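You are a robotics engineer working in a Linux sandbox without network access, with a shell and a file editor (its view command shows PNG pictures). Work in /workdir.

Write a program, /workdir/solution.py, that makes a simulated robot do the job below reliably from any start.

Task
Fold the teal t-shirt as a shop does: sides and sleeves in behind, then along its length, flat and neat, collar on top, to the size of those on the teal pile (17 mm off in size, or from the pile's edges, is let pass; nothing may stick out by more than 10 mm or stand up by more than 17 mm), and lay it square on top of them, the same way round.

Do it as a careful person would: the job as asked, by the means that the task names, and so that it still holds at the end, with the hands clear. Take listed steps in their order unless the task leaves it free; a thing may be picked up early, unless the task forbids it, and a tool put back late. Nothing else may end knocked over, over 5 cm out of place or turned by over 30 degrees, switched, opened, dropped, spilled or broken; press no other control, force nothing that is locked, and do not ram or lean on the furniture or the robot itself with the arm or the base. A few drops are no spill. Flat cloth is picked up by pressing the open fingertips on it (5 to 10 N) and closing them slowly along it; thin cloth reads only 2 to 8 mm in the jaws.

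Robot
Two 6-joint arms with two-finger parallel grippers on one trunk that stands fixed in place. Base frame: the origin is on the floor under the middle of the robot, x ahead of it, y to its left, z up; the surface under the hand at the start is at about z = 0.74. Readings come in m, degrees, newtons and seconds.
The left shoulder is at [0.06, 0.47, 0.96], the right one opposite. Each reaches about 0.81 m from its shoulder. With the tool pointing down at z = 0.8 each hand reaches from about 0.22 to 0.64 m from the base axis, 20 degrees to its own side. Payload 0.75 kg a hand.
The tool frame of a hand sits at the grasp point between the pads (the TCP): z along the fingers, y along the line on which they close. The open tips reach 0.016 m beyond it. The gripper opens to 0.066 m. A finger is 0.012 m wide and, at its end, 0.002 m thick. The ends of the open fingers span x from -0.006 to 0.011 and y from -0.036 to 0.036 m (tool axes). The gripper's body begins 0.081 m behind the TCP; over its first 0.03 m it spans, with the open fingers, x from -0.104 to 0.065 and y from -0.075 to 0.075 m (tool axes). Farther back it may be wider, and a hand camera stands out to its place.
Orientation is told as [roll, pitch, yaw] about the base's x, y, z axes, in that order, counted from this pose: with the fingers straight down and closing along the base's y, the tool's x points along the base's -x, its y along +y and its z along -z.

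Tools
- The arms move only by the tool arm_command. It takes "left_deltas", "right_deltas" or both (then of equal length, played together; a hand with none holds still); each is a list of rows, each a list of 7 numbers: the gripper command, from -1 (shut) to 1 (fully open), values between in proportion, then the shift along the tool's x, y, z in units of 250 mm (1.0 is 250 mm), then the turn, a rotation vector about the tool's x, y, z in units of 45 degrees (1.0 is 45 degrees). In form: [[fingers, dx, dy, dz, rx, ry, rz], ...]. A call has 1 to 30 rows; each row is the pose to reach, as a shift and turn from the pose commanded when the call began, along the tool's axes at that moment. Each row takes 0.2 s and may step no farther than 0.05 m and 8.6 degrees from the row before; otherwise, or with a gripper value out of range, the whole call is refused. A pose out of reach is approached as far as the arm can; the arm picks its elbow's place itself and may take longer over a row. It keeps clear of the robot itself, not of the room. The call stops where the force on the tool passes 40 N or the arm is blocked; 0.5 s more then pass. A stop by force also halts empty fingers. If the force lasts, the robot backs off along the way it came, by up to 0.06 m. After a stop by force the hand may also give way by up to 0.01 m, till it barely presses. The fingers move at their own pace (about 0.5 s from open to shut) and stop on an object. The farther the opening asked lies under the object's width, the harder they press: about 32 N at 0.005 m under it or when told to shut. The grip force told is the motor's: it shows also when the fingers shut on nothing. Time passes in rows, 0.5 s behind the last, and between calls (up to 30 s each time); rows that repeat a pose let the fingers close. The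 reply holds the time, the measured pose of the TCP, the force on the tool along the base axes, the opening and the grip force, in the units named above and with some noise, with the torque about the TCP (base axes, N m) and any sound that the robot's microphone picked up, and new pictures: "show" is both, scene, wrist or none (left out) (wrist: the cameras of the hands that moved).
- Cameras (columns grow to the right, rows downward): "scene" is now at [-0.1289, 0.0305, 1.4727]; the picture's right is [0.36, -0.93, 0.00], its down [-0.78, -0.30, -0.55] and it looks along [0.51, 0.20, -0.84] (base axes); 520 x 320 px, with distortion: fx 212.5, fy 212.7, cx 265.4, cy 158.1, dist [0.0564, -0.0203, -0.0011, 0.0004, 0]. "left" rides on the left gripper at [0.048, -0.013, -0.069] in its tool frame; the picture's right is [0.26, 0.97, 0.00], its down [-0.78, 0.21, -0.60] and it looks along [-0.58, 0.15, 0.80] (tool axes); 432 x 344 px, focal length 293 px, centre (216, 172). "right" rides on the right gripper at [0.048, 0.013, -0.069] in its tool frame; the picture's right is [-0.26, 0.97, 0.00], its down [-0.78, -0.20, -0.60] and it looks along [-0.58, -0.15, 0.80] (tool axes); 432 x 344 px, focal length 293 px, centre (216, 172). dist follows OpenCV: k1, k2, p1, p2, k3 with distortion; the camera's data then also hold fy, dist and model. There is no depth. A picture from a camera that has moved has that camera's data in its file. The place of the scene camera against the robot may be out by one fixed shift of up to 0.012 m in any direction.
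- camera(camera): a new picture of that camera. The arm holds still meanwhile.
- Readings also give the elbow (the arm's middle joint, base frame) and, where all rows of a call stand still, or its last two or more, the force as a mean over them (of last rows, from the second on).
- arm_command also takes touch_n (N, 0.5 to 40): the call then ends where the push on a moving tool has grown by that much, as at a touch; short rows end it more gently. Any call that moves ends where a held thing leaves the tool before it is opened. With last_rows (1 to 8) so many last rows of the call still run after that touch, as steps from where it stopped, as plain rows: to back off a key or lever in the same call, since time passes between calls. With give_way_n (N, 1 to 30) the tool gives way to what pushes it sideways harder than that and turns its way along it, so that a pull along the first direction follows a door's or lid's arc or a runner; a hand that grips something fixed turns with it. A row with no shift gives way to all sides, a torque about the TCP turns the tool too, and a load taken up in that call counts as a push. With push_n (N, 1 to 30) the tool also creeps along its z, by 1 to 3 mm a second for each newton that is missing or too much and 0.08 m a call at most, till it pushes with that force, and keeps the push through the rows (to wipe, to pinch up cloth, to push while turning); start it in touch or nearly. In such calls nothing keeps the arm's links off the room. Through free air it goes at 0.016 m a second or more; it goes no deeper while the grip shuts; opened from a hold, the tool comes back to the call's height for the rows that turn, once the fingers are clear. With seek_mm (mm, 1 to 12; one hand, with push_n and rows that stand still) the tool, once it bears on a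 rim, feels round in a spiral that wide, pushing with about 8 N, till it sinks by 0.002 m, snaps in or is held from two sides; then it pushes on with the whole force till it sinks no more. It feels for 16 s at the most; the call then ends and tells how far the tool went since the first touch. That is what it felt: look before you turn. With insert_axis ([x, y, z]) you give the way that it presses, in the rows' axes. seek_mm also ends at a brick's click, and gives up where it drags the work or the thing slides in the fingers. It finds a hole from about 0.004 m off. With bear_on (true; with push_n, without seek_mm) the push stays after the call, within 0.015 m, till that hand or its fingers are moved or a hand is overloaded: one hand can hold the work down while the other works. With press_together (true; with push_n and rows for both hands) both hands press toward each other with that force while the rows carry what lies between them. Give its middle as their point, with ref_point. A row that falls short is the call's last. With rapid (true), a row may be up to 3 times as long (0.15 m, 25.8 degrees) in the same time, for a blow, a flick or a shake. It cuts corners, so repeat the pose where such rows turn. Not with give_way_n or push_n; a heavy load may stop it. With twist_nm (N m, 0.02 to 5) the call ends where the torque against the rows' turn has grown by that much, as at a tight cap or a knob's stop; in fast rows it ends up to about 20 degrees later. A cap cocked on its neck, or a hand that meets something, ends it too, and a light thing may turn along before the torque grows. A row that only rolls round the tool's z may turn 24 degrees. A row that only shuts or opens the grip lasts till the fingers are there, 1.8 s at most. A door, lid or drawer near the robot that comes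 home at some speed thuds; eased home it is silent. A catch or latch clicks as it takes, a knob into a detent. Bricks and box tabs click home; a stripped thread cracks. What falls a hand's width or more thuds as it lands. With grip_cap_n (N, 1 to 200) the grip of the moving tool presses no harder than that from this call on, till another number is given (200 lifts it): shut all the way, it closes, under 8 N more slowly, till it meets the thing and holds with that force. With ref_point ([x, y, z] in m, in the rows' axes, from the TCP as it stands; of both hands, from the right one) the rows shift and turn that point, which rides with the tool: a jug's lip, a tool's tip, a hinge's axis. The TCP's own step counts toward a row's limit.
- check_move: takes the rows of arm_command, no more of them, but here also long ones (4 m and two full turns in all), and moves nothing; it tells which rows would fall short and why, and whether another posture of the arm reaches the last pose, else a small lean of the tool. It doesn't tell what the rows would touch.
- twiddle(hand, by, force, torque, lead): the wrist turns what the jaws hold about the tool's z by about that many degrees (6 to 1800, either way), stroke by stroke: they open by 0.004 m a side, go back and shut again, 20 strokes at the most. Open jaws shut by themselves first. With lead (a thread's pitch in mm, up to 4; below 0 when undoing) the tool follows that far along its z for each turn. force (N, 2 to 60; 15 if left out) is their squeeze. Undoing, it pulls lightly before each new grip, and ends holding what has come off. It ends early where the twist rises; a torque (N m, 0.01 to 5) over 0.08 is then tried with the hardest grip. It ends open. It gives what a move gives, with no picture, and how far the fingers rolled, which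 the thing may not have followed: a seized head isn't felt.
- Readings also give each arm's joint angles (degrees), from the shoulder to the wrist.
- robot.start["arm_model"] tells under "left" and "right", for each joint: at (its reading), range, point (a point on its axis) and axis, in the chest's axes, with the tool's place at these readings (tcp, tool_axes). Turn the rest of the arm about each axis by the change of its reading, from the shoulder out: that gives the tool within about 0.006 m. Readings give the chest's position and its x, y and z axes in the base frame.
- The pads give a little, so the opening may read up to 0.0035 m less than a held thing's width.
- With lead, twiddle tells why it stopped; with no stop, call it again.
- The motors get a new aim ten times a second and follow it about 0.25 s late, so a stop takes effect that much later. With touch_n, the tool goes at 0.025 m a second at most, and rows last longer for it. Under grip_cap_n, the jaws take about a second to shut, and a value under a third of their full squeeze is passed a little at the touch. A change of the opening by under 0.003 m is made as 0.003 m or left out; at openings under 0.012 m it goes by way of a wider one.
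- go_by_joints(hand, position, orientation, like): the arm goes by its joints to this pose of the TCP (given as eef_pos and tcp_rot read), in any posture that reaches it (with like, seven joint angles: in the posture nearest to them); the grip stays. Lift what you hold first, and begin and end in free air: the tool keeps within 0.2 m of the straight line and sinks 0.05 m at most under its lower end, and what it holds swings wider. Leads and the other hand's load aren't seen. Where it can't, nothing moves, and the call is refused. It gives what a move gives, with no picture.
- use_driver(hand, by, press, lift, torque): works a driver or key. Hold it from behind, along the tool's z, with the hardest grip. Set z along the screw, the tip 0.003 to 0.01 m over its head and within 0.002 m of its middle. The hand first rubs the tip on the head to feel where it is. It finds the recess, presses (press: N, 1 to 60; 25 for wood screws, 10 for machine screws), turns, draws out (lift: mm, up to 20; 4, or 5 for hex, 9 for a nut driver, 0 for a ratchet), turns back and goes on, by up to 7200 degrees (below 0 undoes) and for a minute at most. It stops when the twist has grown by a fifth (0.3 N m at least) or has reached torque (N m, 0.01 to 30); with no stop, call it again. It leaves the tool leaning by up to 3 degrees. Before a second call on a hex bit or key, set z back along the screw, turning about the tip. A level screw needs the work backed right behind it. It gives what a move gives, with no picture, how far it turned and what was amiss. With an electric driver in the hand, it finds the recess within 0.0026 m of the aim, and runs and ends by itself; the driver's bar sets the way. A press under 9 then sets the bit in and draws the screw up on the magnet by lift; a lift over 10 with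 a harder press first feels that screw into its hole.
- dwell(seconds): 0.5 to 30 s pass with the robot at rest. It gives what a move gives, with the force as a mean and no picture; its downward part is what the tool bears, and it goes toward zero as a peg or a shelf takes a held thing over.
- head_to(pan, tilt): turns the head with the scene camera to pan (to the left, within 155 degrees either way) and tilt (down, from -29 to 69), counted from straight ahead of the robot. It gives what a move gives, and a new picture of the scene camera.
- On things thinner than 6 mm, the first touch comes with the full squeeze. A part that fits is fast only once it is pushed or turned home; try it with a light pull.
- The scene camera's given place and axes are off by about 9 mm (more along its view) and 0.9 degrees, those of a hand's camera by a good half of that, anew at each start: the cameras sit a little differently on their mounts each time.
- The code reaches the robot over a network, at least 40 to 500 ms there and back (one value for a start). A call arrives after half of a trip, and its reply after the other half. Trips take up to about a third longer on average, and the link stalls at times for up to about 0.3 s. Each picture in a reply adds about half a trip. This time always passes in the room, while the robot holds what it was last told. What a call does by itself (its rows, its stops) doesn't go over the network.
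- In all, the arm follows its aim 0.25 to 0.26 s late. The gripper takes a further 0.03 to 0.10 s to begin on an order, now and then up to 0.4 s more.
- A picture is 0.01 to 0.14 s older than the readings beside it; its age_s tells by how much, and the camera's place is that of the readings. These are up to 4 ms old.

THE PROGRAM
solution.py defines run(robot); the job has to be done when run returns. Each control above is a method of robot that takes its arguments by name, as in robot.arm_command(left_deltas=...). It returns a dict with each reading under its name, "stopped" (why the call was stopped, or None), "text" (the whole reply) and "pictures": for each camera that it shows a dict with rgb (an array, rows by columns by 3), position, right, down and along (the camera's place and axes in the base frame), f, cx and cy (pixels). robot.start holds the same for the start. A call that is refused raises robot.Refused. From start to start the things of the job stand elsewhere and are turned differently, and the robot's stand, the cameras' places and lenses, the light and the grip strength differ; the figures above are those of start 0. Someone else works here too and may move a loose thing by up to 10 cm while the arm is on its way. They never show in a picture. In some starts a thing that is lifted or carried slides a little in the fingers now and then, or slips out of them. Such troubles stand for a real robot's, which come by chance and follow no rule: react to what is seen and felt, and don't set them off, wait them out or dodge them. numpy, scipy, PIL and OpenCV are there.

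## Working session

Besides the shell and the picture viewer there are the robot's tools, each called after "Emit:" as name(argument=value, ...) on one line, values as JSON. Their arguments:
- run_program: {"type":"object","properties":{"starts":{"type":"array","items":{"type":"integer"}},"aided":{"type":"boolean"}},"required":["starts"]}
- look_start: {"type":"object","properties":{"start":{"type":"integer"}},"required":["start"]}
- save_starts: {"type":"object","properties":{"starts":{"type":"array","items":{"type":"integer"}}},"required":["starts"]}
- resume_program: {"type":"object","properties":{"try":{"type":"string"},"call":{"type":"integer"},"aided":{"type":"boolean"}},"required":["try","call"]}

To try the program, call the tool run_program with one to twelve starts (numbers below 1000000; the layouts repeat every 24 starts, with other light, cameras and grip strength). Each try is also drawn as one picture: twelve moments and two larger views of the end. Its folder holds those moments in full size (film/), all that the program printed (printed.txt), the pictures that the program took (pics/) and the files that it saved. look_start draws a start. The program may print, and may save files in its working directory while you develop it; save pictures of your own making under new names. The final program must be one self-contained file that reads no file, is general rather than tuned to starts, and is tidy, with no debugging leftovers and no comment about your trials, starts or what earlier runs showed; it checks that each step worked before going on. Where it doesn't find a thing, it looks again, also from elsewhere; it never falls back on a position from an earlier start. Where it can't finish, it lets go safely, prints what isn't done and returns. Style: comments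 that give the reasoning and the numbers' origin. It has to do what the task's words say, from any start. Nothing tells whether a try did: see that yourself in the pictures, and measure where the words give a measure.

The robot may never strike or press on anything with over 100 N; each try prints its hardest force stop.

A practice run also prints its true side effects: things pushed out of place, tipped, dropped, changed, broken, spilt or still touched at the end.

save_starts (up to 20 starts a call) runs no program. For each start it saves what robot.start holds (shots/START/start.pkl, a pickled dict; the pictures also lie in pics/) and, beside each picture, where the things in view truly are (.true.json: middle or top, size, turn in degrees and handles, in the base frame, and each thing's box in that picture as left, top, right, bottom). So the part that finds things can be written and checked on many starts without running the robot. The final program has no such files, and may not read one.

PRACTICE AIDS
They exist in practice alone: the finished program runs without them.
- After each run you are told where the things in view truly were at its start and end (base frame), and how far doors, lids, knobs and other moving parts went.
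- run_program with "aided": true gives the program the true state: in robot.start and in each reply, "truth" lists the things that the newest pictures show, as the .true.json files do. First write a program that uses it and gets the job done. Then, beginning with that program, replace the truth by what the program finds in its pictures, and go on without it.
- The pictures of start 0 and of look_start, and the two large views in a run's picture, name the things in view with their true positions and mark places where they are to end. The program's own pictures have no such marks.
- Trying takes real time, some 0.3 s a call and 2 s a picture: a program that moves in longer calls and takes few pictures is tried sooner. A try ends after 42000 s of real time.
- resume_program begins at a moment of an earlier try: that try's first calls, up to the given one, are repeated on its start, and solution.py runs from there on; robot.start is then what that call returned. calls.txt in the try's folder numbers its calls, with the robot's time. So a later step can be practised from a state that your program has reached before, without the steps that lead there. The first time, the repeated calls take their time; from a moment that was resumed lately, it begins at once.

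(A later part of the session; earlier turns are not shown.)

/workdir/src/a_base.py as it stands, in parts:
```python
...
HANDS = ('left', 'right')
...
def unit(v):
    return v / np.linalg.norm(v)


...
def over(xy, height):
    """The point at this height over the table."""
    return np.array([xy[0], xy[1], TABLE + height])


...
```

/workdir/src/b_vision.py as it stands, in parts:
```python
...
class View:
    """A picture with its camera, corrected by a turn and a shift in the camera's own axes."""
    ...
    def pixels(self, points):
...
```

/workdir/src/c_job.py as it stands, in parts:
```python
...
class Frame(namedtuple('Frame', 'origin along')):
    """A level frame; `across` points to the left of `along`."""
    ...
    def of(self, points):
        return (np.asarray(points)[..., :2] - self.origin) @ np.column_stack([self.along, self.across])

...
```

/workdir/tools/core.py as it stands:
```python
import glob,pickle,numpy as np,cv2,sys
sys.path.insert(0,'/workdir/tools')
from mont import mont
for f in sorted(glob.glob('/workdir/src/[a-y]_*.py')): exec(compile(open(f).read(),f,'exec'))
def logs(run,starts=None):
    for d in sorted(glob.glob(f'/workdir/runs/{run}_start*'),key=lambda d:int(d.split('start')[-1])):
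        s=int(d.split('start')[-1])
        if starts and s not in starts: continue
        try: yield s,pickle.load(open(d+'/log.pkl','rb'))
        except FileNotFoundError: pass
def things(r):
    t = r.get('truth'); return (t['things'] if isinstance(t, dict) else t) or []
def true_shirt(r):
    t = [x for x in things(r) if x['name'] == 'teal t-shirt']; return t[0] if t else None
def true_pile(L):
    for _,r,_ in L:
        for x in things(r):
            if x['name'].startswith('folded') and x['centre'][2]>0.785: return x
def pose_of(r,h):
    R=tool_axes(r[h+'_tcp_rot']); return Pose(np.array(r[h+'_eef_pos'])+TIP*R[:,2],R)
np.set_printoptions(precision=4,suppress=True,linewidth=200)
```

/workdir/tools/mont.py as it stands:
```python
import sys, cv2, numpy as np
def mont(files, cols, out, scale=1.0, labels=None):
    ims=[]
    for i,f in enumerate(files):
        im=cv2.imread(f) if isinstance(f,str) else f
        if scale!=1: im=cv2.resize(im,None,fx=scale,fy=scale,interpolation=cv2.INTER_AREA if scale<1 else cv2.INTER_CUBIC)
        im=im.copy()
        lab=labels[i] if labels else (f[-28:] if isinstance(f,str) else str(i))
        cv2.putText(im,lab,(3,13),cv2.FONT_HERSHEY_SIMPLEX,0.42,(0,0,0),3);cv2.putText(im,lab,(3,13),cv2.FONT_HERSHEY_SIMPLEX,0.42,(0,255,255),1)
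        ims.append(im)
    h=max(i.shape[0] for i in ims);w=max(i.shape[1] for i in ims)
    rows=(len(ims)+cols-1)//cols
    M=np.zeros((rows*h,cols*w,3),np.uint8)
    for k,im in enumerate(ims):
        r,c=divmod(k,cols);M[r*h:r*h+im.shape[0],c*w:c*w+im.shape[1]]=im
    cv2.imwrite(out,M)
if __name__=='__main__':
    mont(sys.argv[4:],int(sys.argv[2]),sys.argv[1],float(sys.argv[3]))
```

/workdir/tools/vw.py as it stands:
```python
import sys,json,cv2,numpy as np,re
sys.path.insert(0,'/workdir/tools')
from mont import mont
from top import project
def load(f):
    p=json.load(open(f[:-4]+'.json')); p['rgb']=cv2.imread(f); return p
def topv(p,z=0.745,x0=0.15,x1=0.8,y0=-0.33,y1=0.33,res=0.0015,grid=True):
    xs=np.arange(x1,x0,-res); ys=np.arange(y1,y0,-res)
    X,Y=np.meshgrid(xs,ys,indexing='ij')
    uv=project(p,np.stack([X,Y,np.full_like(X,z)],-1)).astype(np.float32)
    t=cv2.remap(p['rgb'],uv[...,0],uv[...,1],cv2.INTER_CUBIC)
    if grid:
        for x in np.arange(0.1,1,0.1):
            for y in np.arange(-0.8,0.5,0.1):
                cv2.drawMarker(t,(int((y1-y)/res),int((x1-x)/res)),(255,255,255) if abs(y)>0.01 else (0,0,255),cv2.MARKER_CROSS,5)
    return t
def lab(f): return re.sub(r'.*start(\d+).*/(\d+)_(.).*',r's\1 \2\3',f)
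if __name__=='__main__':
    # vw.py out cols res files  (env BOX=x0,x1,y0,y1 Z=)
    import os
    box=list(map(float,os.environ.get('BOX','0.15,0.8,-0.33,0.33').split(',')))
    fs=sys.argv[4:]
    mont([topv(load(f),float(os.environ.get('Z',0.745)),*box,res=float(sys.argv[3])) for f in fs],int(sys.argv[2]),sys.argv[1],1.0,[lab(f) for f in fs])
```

View /workdir/v/a.png

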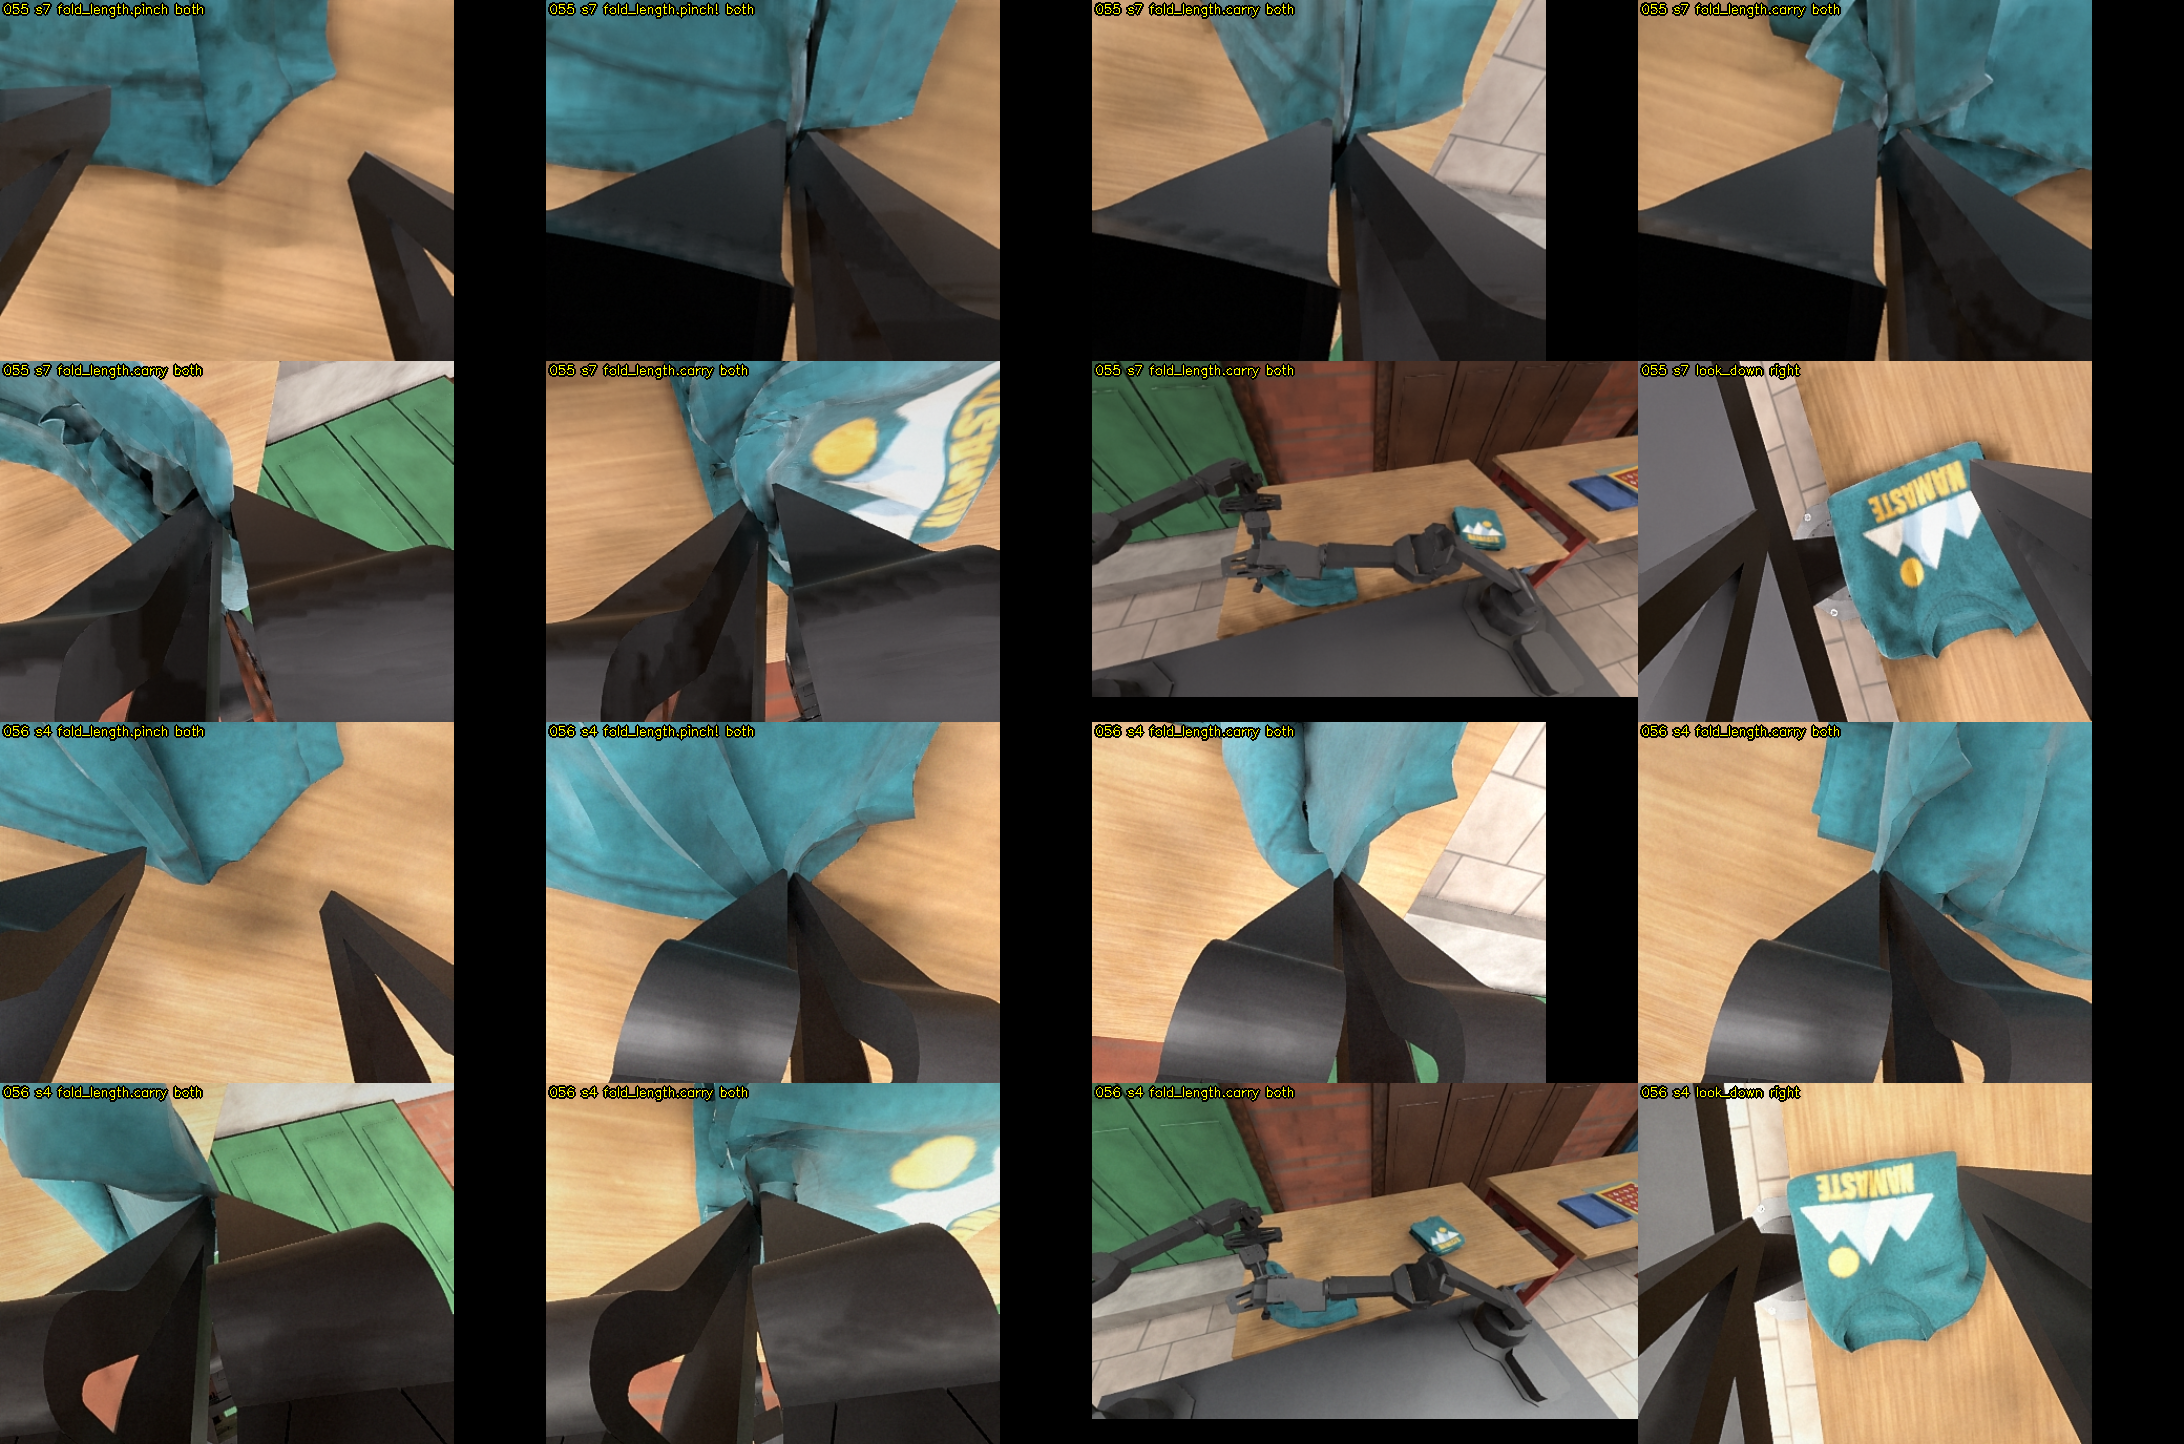

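```bash
cd /workdir && BOX=0.2,0.66,-0.15,0.2 python3 tools/seq.py v/a.png 7 1.3 'top:smooth.press.stand_back:-1,l:fold_far_side.pinch both:0,l:fold_far_side.pinch!:-1,l:fold_far_side.carry:-1,top:fold_far_side.let_go:-1' 044_start4 044_start7 044_start9 044_start10 044_start2 >/dev/null; BOX=0.2,0.66,-0.15,0.2 python3 tools/seq.py v/a.png 5 1.3 'top:smooth.press.stand_back:-1,l:fold_far_side.pinch both:0,l:fold_far_side.pinch!:-1,l:fold_far_side.carry:-1,top:fold_far_side.let_go:-1' 044_start4 044_start7 044_start9 044_start10 044_start2; cat > tools/t5.py <<'EOF'
exec(open('tools/core.py').read())
for s,L in logs(sys.argv[1]):
    idx=[i for i,(t,r,c) in enumerate(L) if 'fold_far_side' in t]
    if not idx or 'let_go' not in L[idx[-1]][0]: continue
    print('s',s,'first call',idx[0])
    T=true_shirt(L[idx[-1]][1]); hem=np.mean(T['own_corners'][:2],0)[:2]; n=np.array(T['neck'][:2]); al=unit(hem-n)
    for i in [idx[0]-1]+[k for k in idx if 'carry' in L[k][0] or 'let_go' in L[k][0] or '!' in L[k][0]]:
        t,r,c=L[i]; T=true_shirt(r); f=Frame(np.array(T['neck'][:2]),al); P_=np.array(T['own_corners']+[pose_of(r,h).tip for h in HANDS]); q=np.round(1000*np.c_[f.of(P_),P_[:,2]-0.74]).astype(int)
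        print('   %-22s'%t[-22:],'hemF',q[0],'hemN',q[1],'cuffN',q[2],'cuffF',q[3],*(['L',q[4],'R',q[5]] if 'back' not in t else []),'top',T['top_z'])
EOF
python3 tools/t5.py 044
```

```text
s 0 first call 33
   .press.stand_back both hemF [440  66   2] hemN [355 -67  16] cuffN [ 28 -23   8] cuffF [129 184   3] top 0.777
   d_far_side.pinch! both hemF [432  48  10] hemN [344 -72  16] cuffN [ 27 -24   9] cuffF [123 167   8] L [140 159   9] R [414  46   2] top 0.778
   ld_far_side.carry both hemF [438  37  12] hemN [346 -58  17] cuffN [ 28 -23   8] cuffF [129 -27  24] L [139 -39  14] R [418  35   8] top 0.784
   let_go.stand_back both hemF [439  59   3] hemN [345 -59  17] cuffN [ 28 -23   8] cuffF [129 -15  37] top 0.782
s 1 first call 45
   .press.stand_back both hemF [452  52   2] hemN [366 -86  15] cuffN [87 30  5] cuffF [143 208   5] top 0.771
   d_far_side.pinch! both hemF [450  49   3] hemN [363 -90  14] cuffN [87 31  5] cuffF [156 190   1] L [160 196   1] R [431  44   2] top 0.771
   _far_side.pinch! right hemF [449  61   3] hemN [363 -83  14] cuffN [86 32  5] cuffF [155 190   1] L [159 196   1] R [431  55   1] top 0.771
   _far_side.pinch! right hemF [444  68   8] hemN [367 -59  13] cuffN [86 34  5] cuffF [152 191   1] L [157 197   1] R [429  70   2] top 0.771
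   ld_far_side.carry both hemF [444  41  11] hemN [366 -60  13] cuffN [85 32  6] cuffF [146 -43  17] L [150 -38  14] R [428  44   5] top 0.781
   let_go.stand_back both hemF [447  60   3] hemN [367 -60  13] cuffN [86 33  5] cuffF [150 -44  20] top 0.777
s 2 first call 30
   .press.stand_back both hemF [418 169   2] hemN [406 -38  13] cuffN [114  27   5] cuffF [ 84 241   2] top 0.769
   d_far_side.pinch! both hemF [417 160   1] hemN [404 -38  13] cuffN [112  25   5] cuffF [ 87 248   1] L [103 226   5] R [404 159   3] top 0.77
   d_far_side.pinch! left hemF [417 161   1] hemN [405 -38  13] cuffN [112  25   5] cuffF [102 230   1] L [114 210  25] R [404 160   3] top 0.77
   d_far_side.pinch! left hemF [414 150   1] hemN [401 -48  13] cuffN [113  21   5] cuffF [114 231  14] L [141 213   4] R [402 149   3] top 0.769
   ld_far_side.carry both hemF [414  14  13] hemN [402 -39  13] cuffN [113  18   5] cuffF [150   3  27] L [137 -20   7] R [403  12  16] top 0.776
   let_go.stand_back both hemF [412  30  13] hemN [403 -30  13] cuffN [112  20   5] cuffF [148  17  30] top 0.778
s 4 first call 30
   .press.stand_back both hemF [433 126   2] hemN [408 -40  13] cuffN [72 56  9] cuffF [108 229   6] top 0.763
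   d_far_side.pinch! both hemF [426 112   2] hemN [402 -46  13] cuffN [73 52 10] cuffF [113 203   1] L [125 206   5] R [409 109   3] top 0.763
   ld_far_side.carry both hemF [420  23   8] hemN [403 -31  13] cuffN [76 43 15] cuffF [101  12  12] L [106   5   9] R [405  19   9] top 0.774
   let_go.stand_back both hemF [420  25  14] hemN [405 -25  13] cuffN [73 47 13] cuffF [111  17  20] top 0.777
s 6 first call 33
   .press.stand_back both hemF [412 186   2] hemN [418 -25  19] cuffN [84 54  5] cuffF [ 79 241   7] top 0.767
   d_far_side.pinch! both hemF [402 166   7] hemN [415 -32  19] cuffN [83 49  6] cuffF [ 94 220   6] L [107 221   9] R [399 166   2] top 0.767
   ld_far_side.carry both hemF [408  25  22] hemN [416 -18  19] cuffN [79 45 13] cuffF [98  4 17] L [106 -10   8] R [405  27  14] top 0.775
   let_go.stand_back both hemF [407  18  13] hemN [416 -18  19] cuffN [79 46 12] cuffF [100  -3  27] top 0.771
s 7 first call 30
   .press.stand_back both hemF [413 189   2] hemN [418 -19  19] cuffN [84 43 14] cuffF [ 71 243   2] top 0.764
   d_far_side.pinch! both hemF [413 172   2] hemN [415 -21  15] cuffN [86 39 15] cuffF [ 77 228   4] L [ 99 235  10] R [394 173   2] top 0.764
   ld_far_side.carry both hemF [421  13  12] hemN [413 -24  15] cuffN [80 26 16] cuffF [ 91 -24  23] L [108 -37   8] R [399  14  12] top 0.775
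   let_go.stand_back both hemF [419  22  12] hemN [414 -22  16] cuffN [80 23 15] cuffF [ 93 -30  31] top 0.773
s 9 first call 30
   .press.stand_back both hemF [431 138   2] hemN [401 -51  16] cuffN [95 46 16] cuffF [103 233   8] top 0.78
   d_far_side.pinch! both hemF [423 119   8] hemN [398 -55  16] cuffN [97 42 16] cuffF [109 215   8] L [130 217   9] R [413 120   2] top 0.779
   ld_far_side.carry both hemF [414   9  18] hemN [398 -47  16] cuffN [100  33  12] cuffF [91  8 19] L [108  -6   6] R [406  10  12] top 0.778
   let_go.stand_back both hemF [414  27  11] hemN [401 -27  16] cuffN [97 41 10] cuffF [89 10 31] top 0.779
s 10 first call 33
   .press.stand_back both hemF [411 189   2] hemN [413 -19  20] cuffN [79 57  9] cuffF [ 74 245   6] top 0.768
   d_far_side.pinch! both hemF [410 169   2] hemN [409 -28  20] cuffN [78 53 10] cuffF [ 83 223  11] L [106 230   7] R [393 169   2] top 0.768
   ld_far_side.carry both hemF [419  12  12] hemN [408 -27  20] cuffN [84 28 25] cuffF [ 86 -21  23] L [106 -27   6] R [398  11  12] top 0.773
   let_go.stand_back both hemF [415  22  10] hemN [408 -22  21] cuffN [84 36 22] cuffF [ 88 -20  31] top 0.772
s 12 first call 33
   .press.stand_back both hemF [416 181   2] hemN [409 -23  20] cuffN [78 27  5] cuffF [ 78 245   5] top 0.773
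   d_far_side.pinch! both hemF [413 165   1] hemN [407 -31  21] cuffN [78 22  5] cuffF [ 89 225   1] L [111 230   2] R [403 162   1] top 0.773
   ld_far_side.carry both hemF [423  19  16] hemN [407 -21  21] cuffN [78 25  7] cuffF [ 99 -42  14] L [126 -46   9] R [410  18  15] top 0.772
   let_go.stand_back both hemF [421  19  11] hemN [408 -19  21] cuffN [79 26  5] cuffF [101 -41  28] top 0.773
s 13 first call 33
   .press.stand_back both hemF [426 154   2] hemN [407 -41  21] cuffN [97 50 25] cuffF [ 92 236   3] top 0.768
   d_far_side.pinch! both hemF [421 147   7] hemN [406 -39  21] cuffN [96 48 26] cuffF [ 99 233   1] L [124 225   6] R [410 145   2] top 0.769
   ld_far_side.carry both hemF [415  18  17] hemN [406 -26  21] cuffN [104  18  24] cuffF [99  3 19] L [117 -14  10] R [407  18  12] top 0.777
   let_go.stand_back both hemF [413  21  10] hemN [406 -21  21] cuffN [103  30  26] cuffF [104   3  31] top 0.776
```

View /workdir/v/a.png

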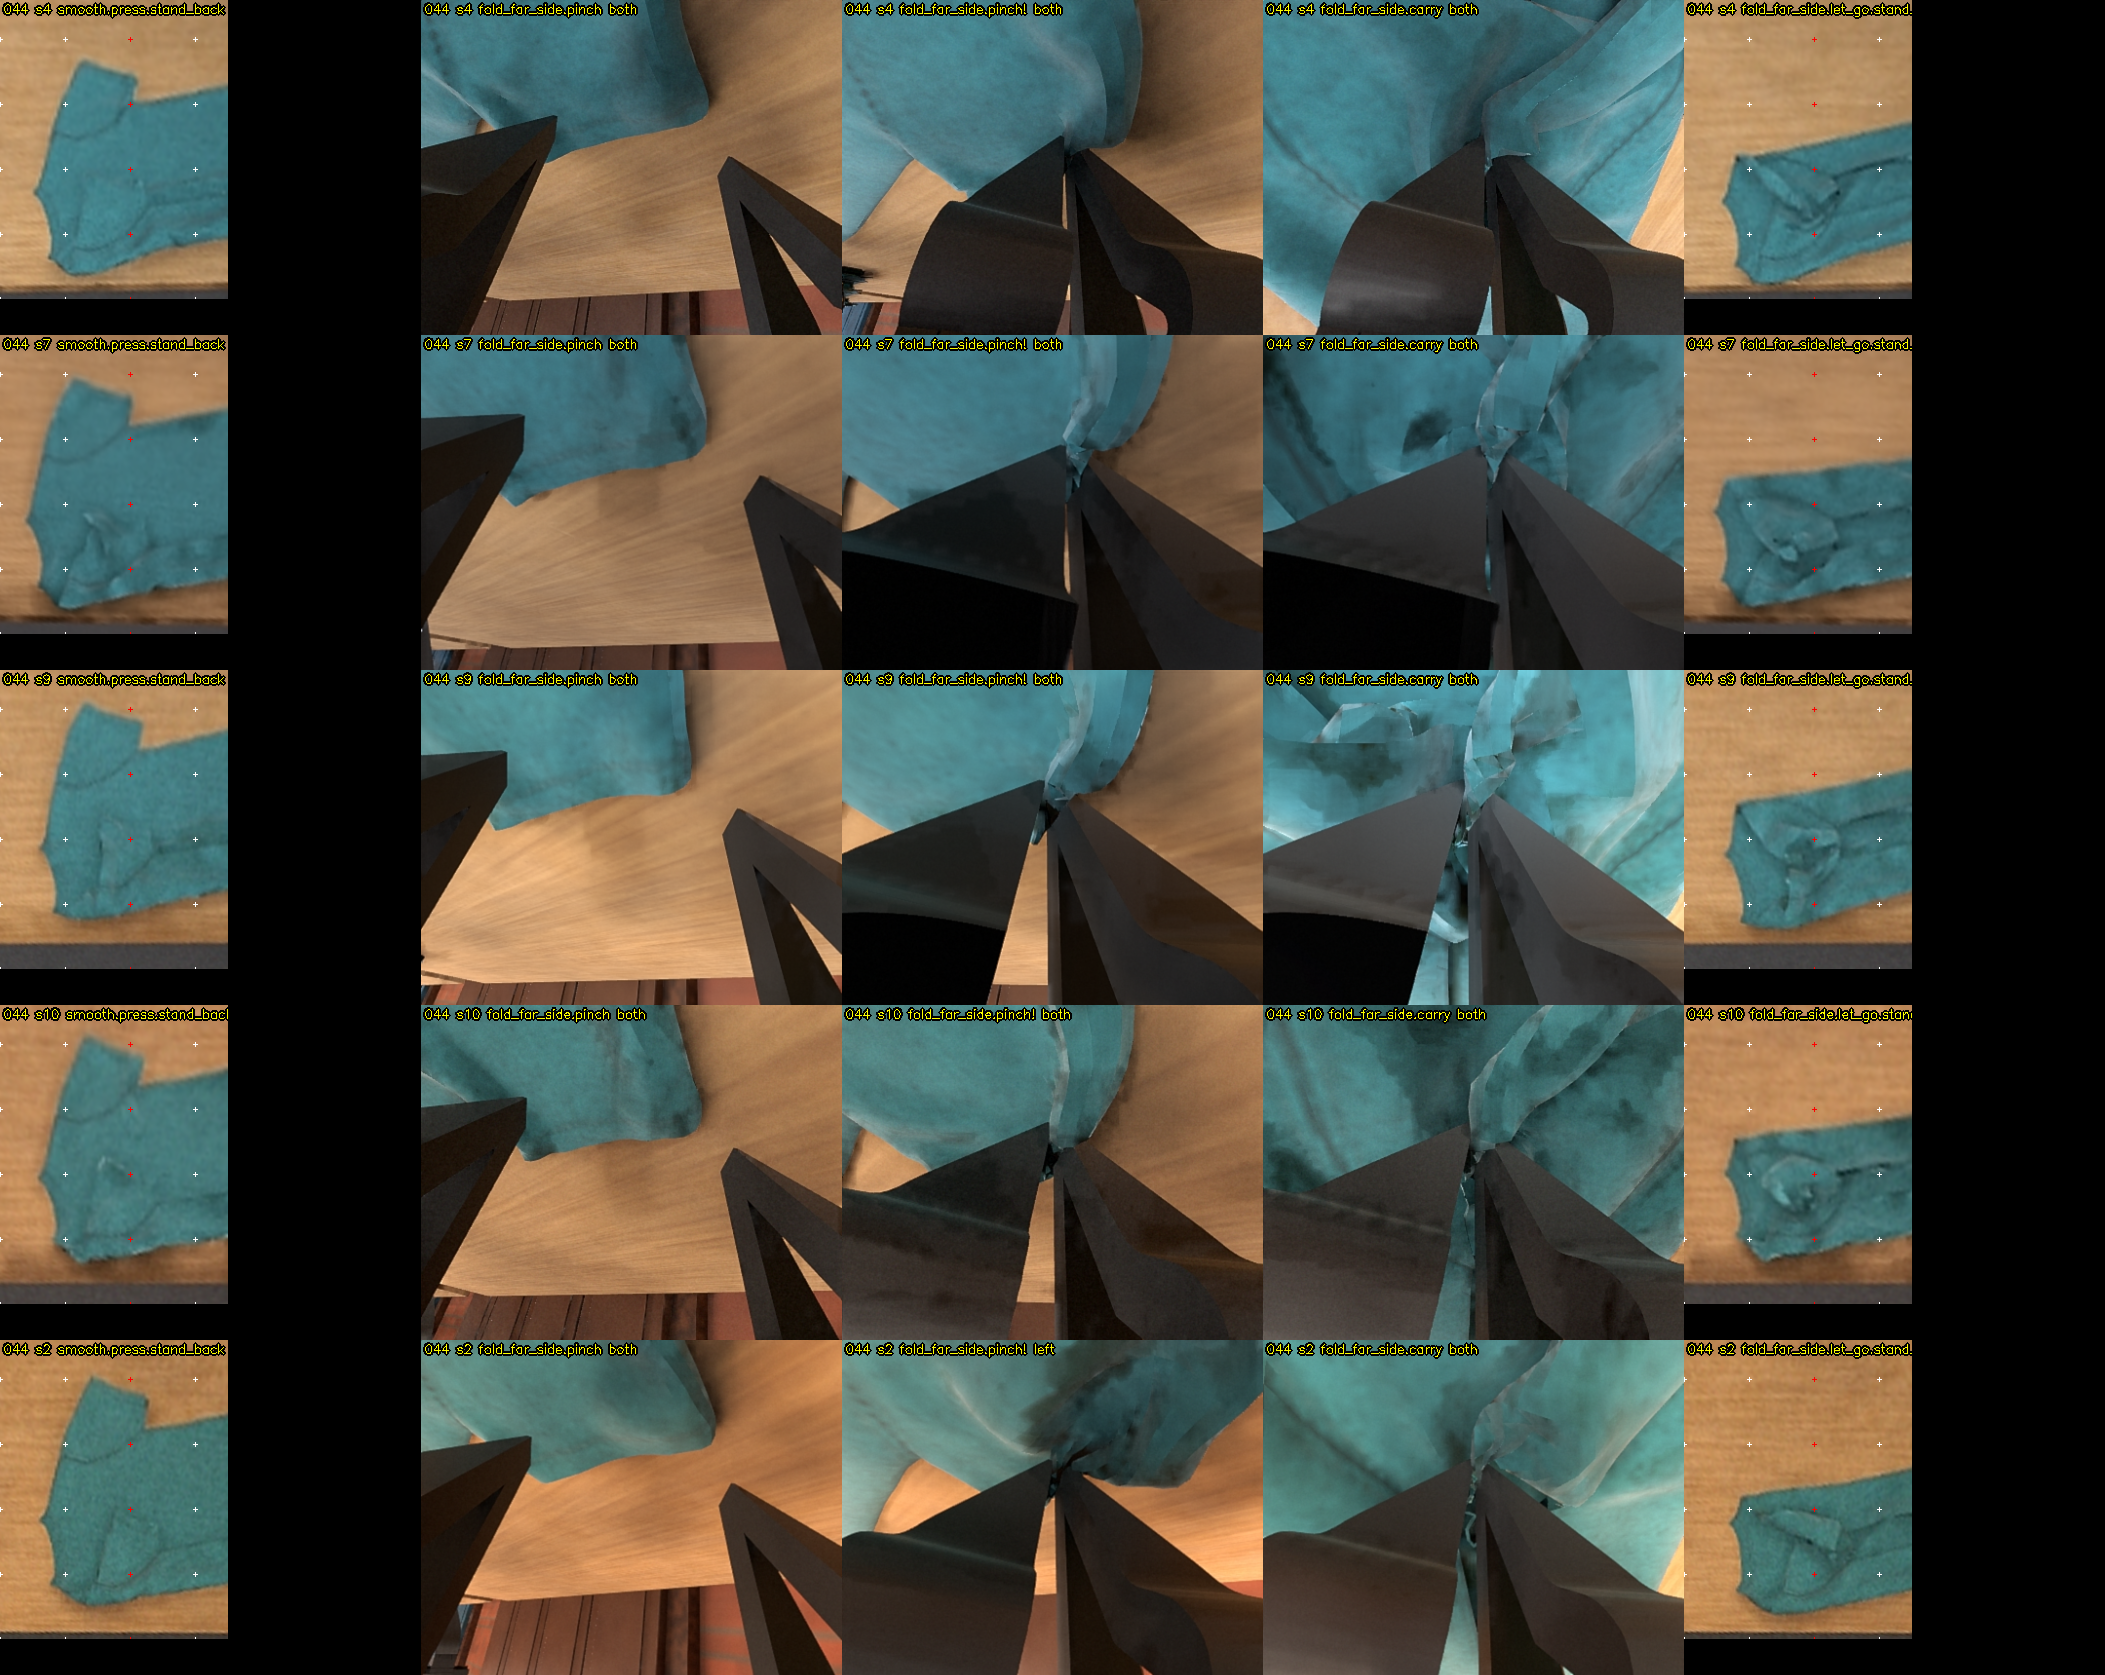

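```bash
cd /workdir && cat > tools/t6.py <<'EOF'
exec(open('tools/core.py').read())
ims=[];labs=[]
for s,L in logs('044',[4,7,12]):
    idx=[i for i,(t,r,c) in enumerate(L) if 'fold_far_side' in t and 'left' in (r.get('pictures') or {})]
    for i in idx:
        t,r,c=L[i]; T=true_shirt(r); v=View(r['pictures']['left']); im=np.ascontiguousarray(v.rgb[...,::-1]).astype(np.uint8)
        p=np.array(T['own_corners'][3]); u=v.pixels(p); cv2.circle(im,tuple(map(int,u)),6,(0,0,255),2)
        tip=pose_of(r,'left').tip; g=over(tip,0.003)
        for d,col in (([0.03,0,0],(255,255,255)),([0,0.03,0],(0,255,0))):
            cv2.arrowedLine(im,tuple(map(int,v.pixels(g))),tuple(map(int,v.pixels(g+d))),col,1)
        ims.append(im); labs.append(f's{s} {t[-14:]} {r["left_tcp_rot"]}')
mont(ims,4,'v/a.png',1.0,labs)
EOF
python3 tools/t6.py
```

```text
(no output)
```

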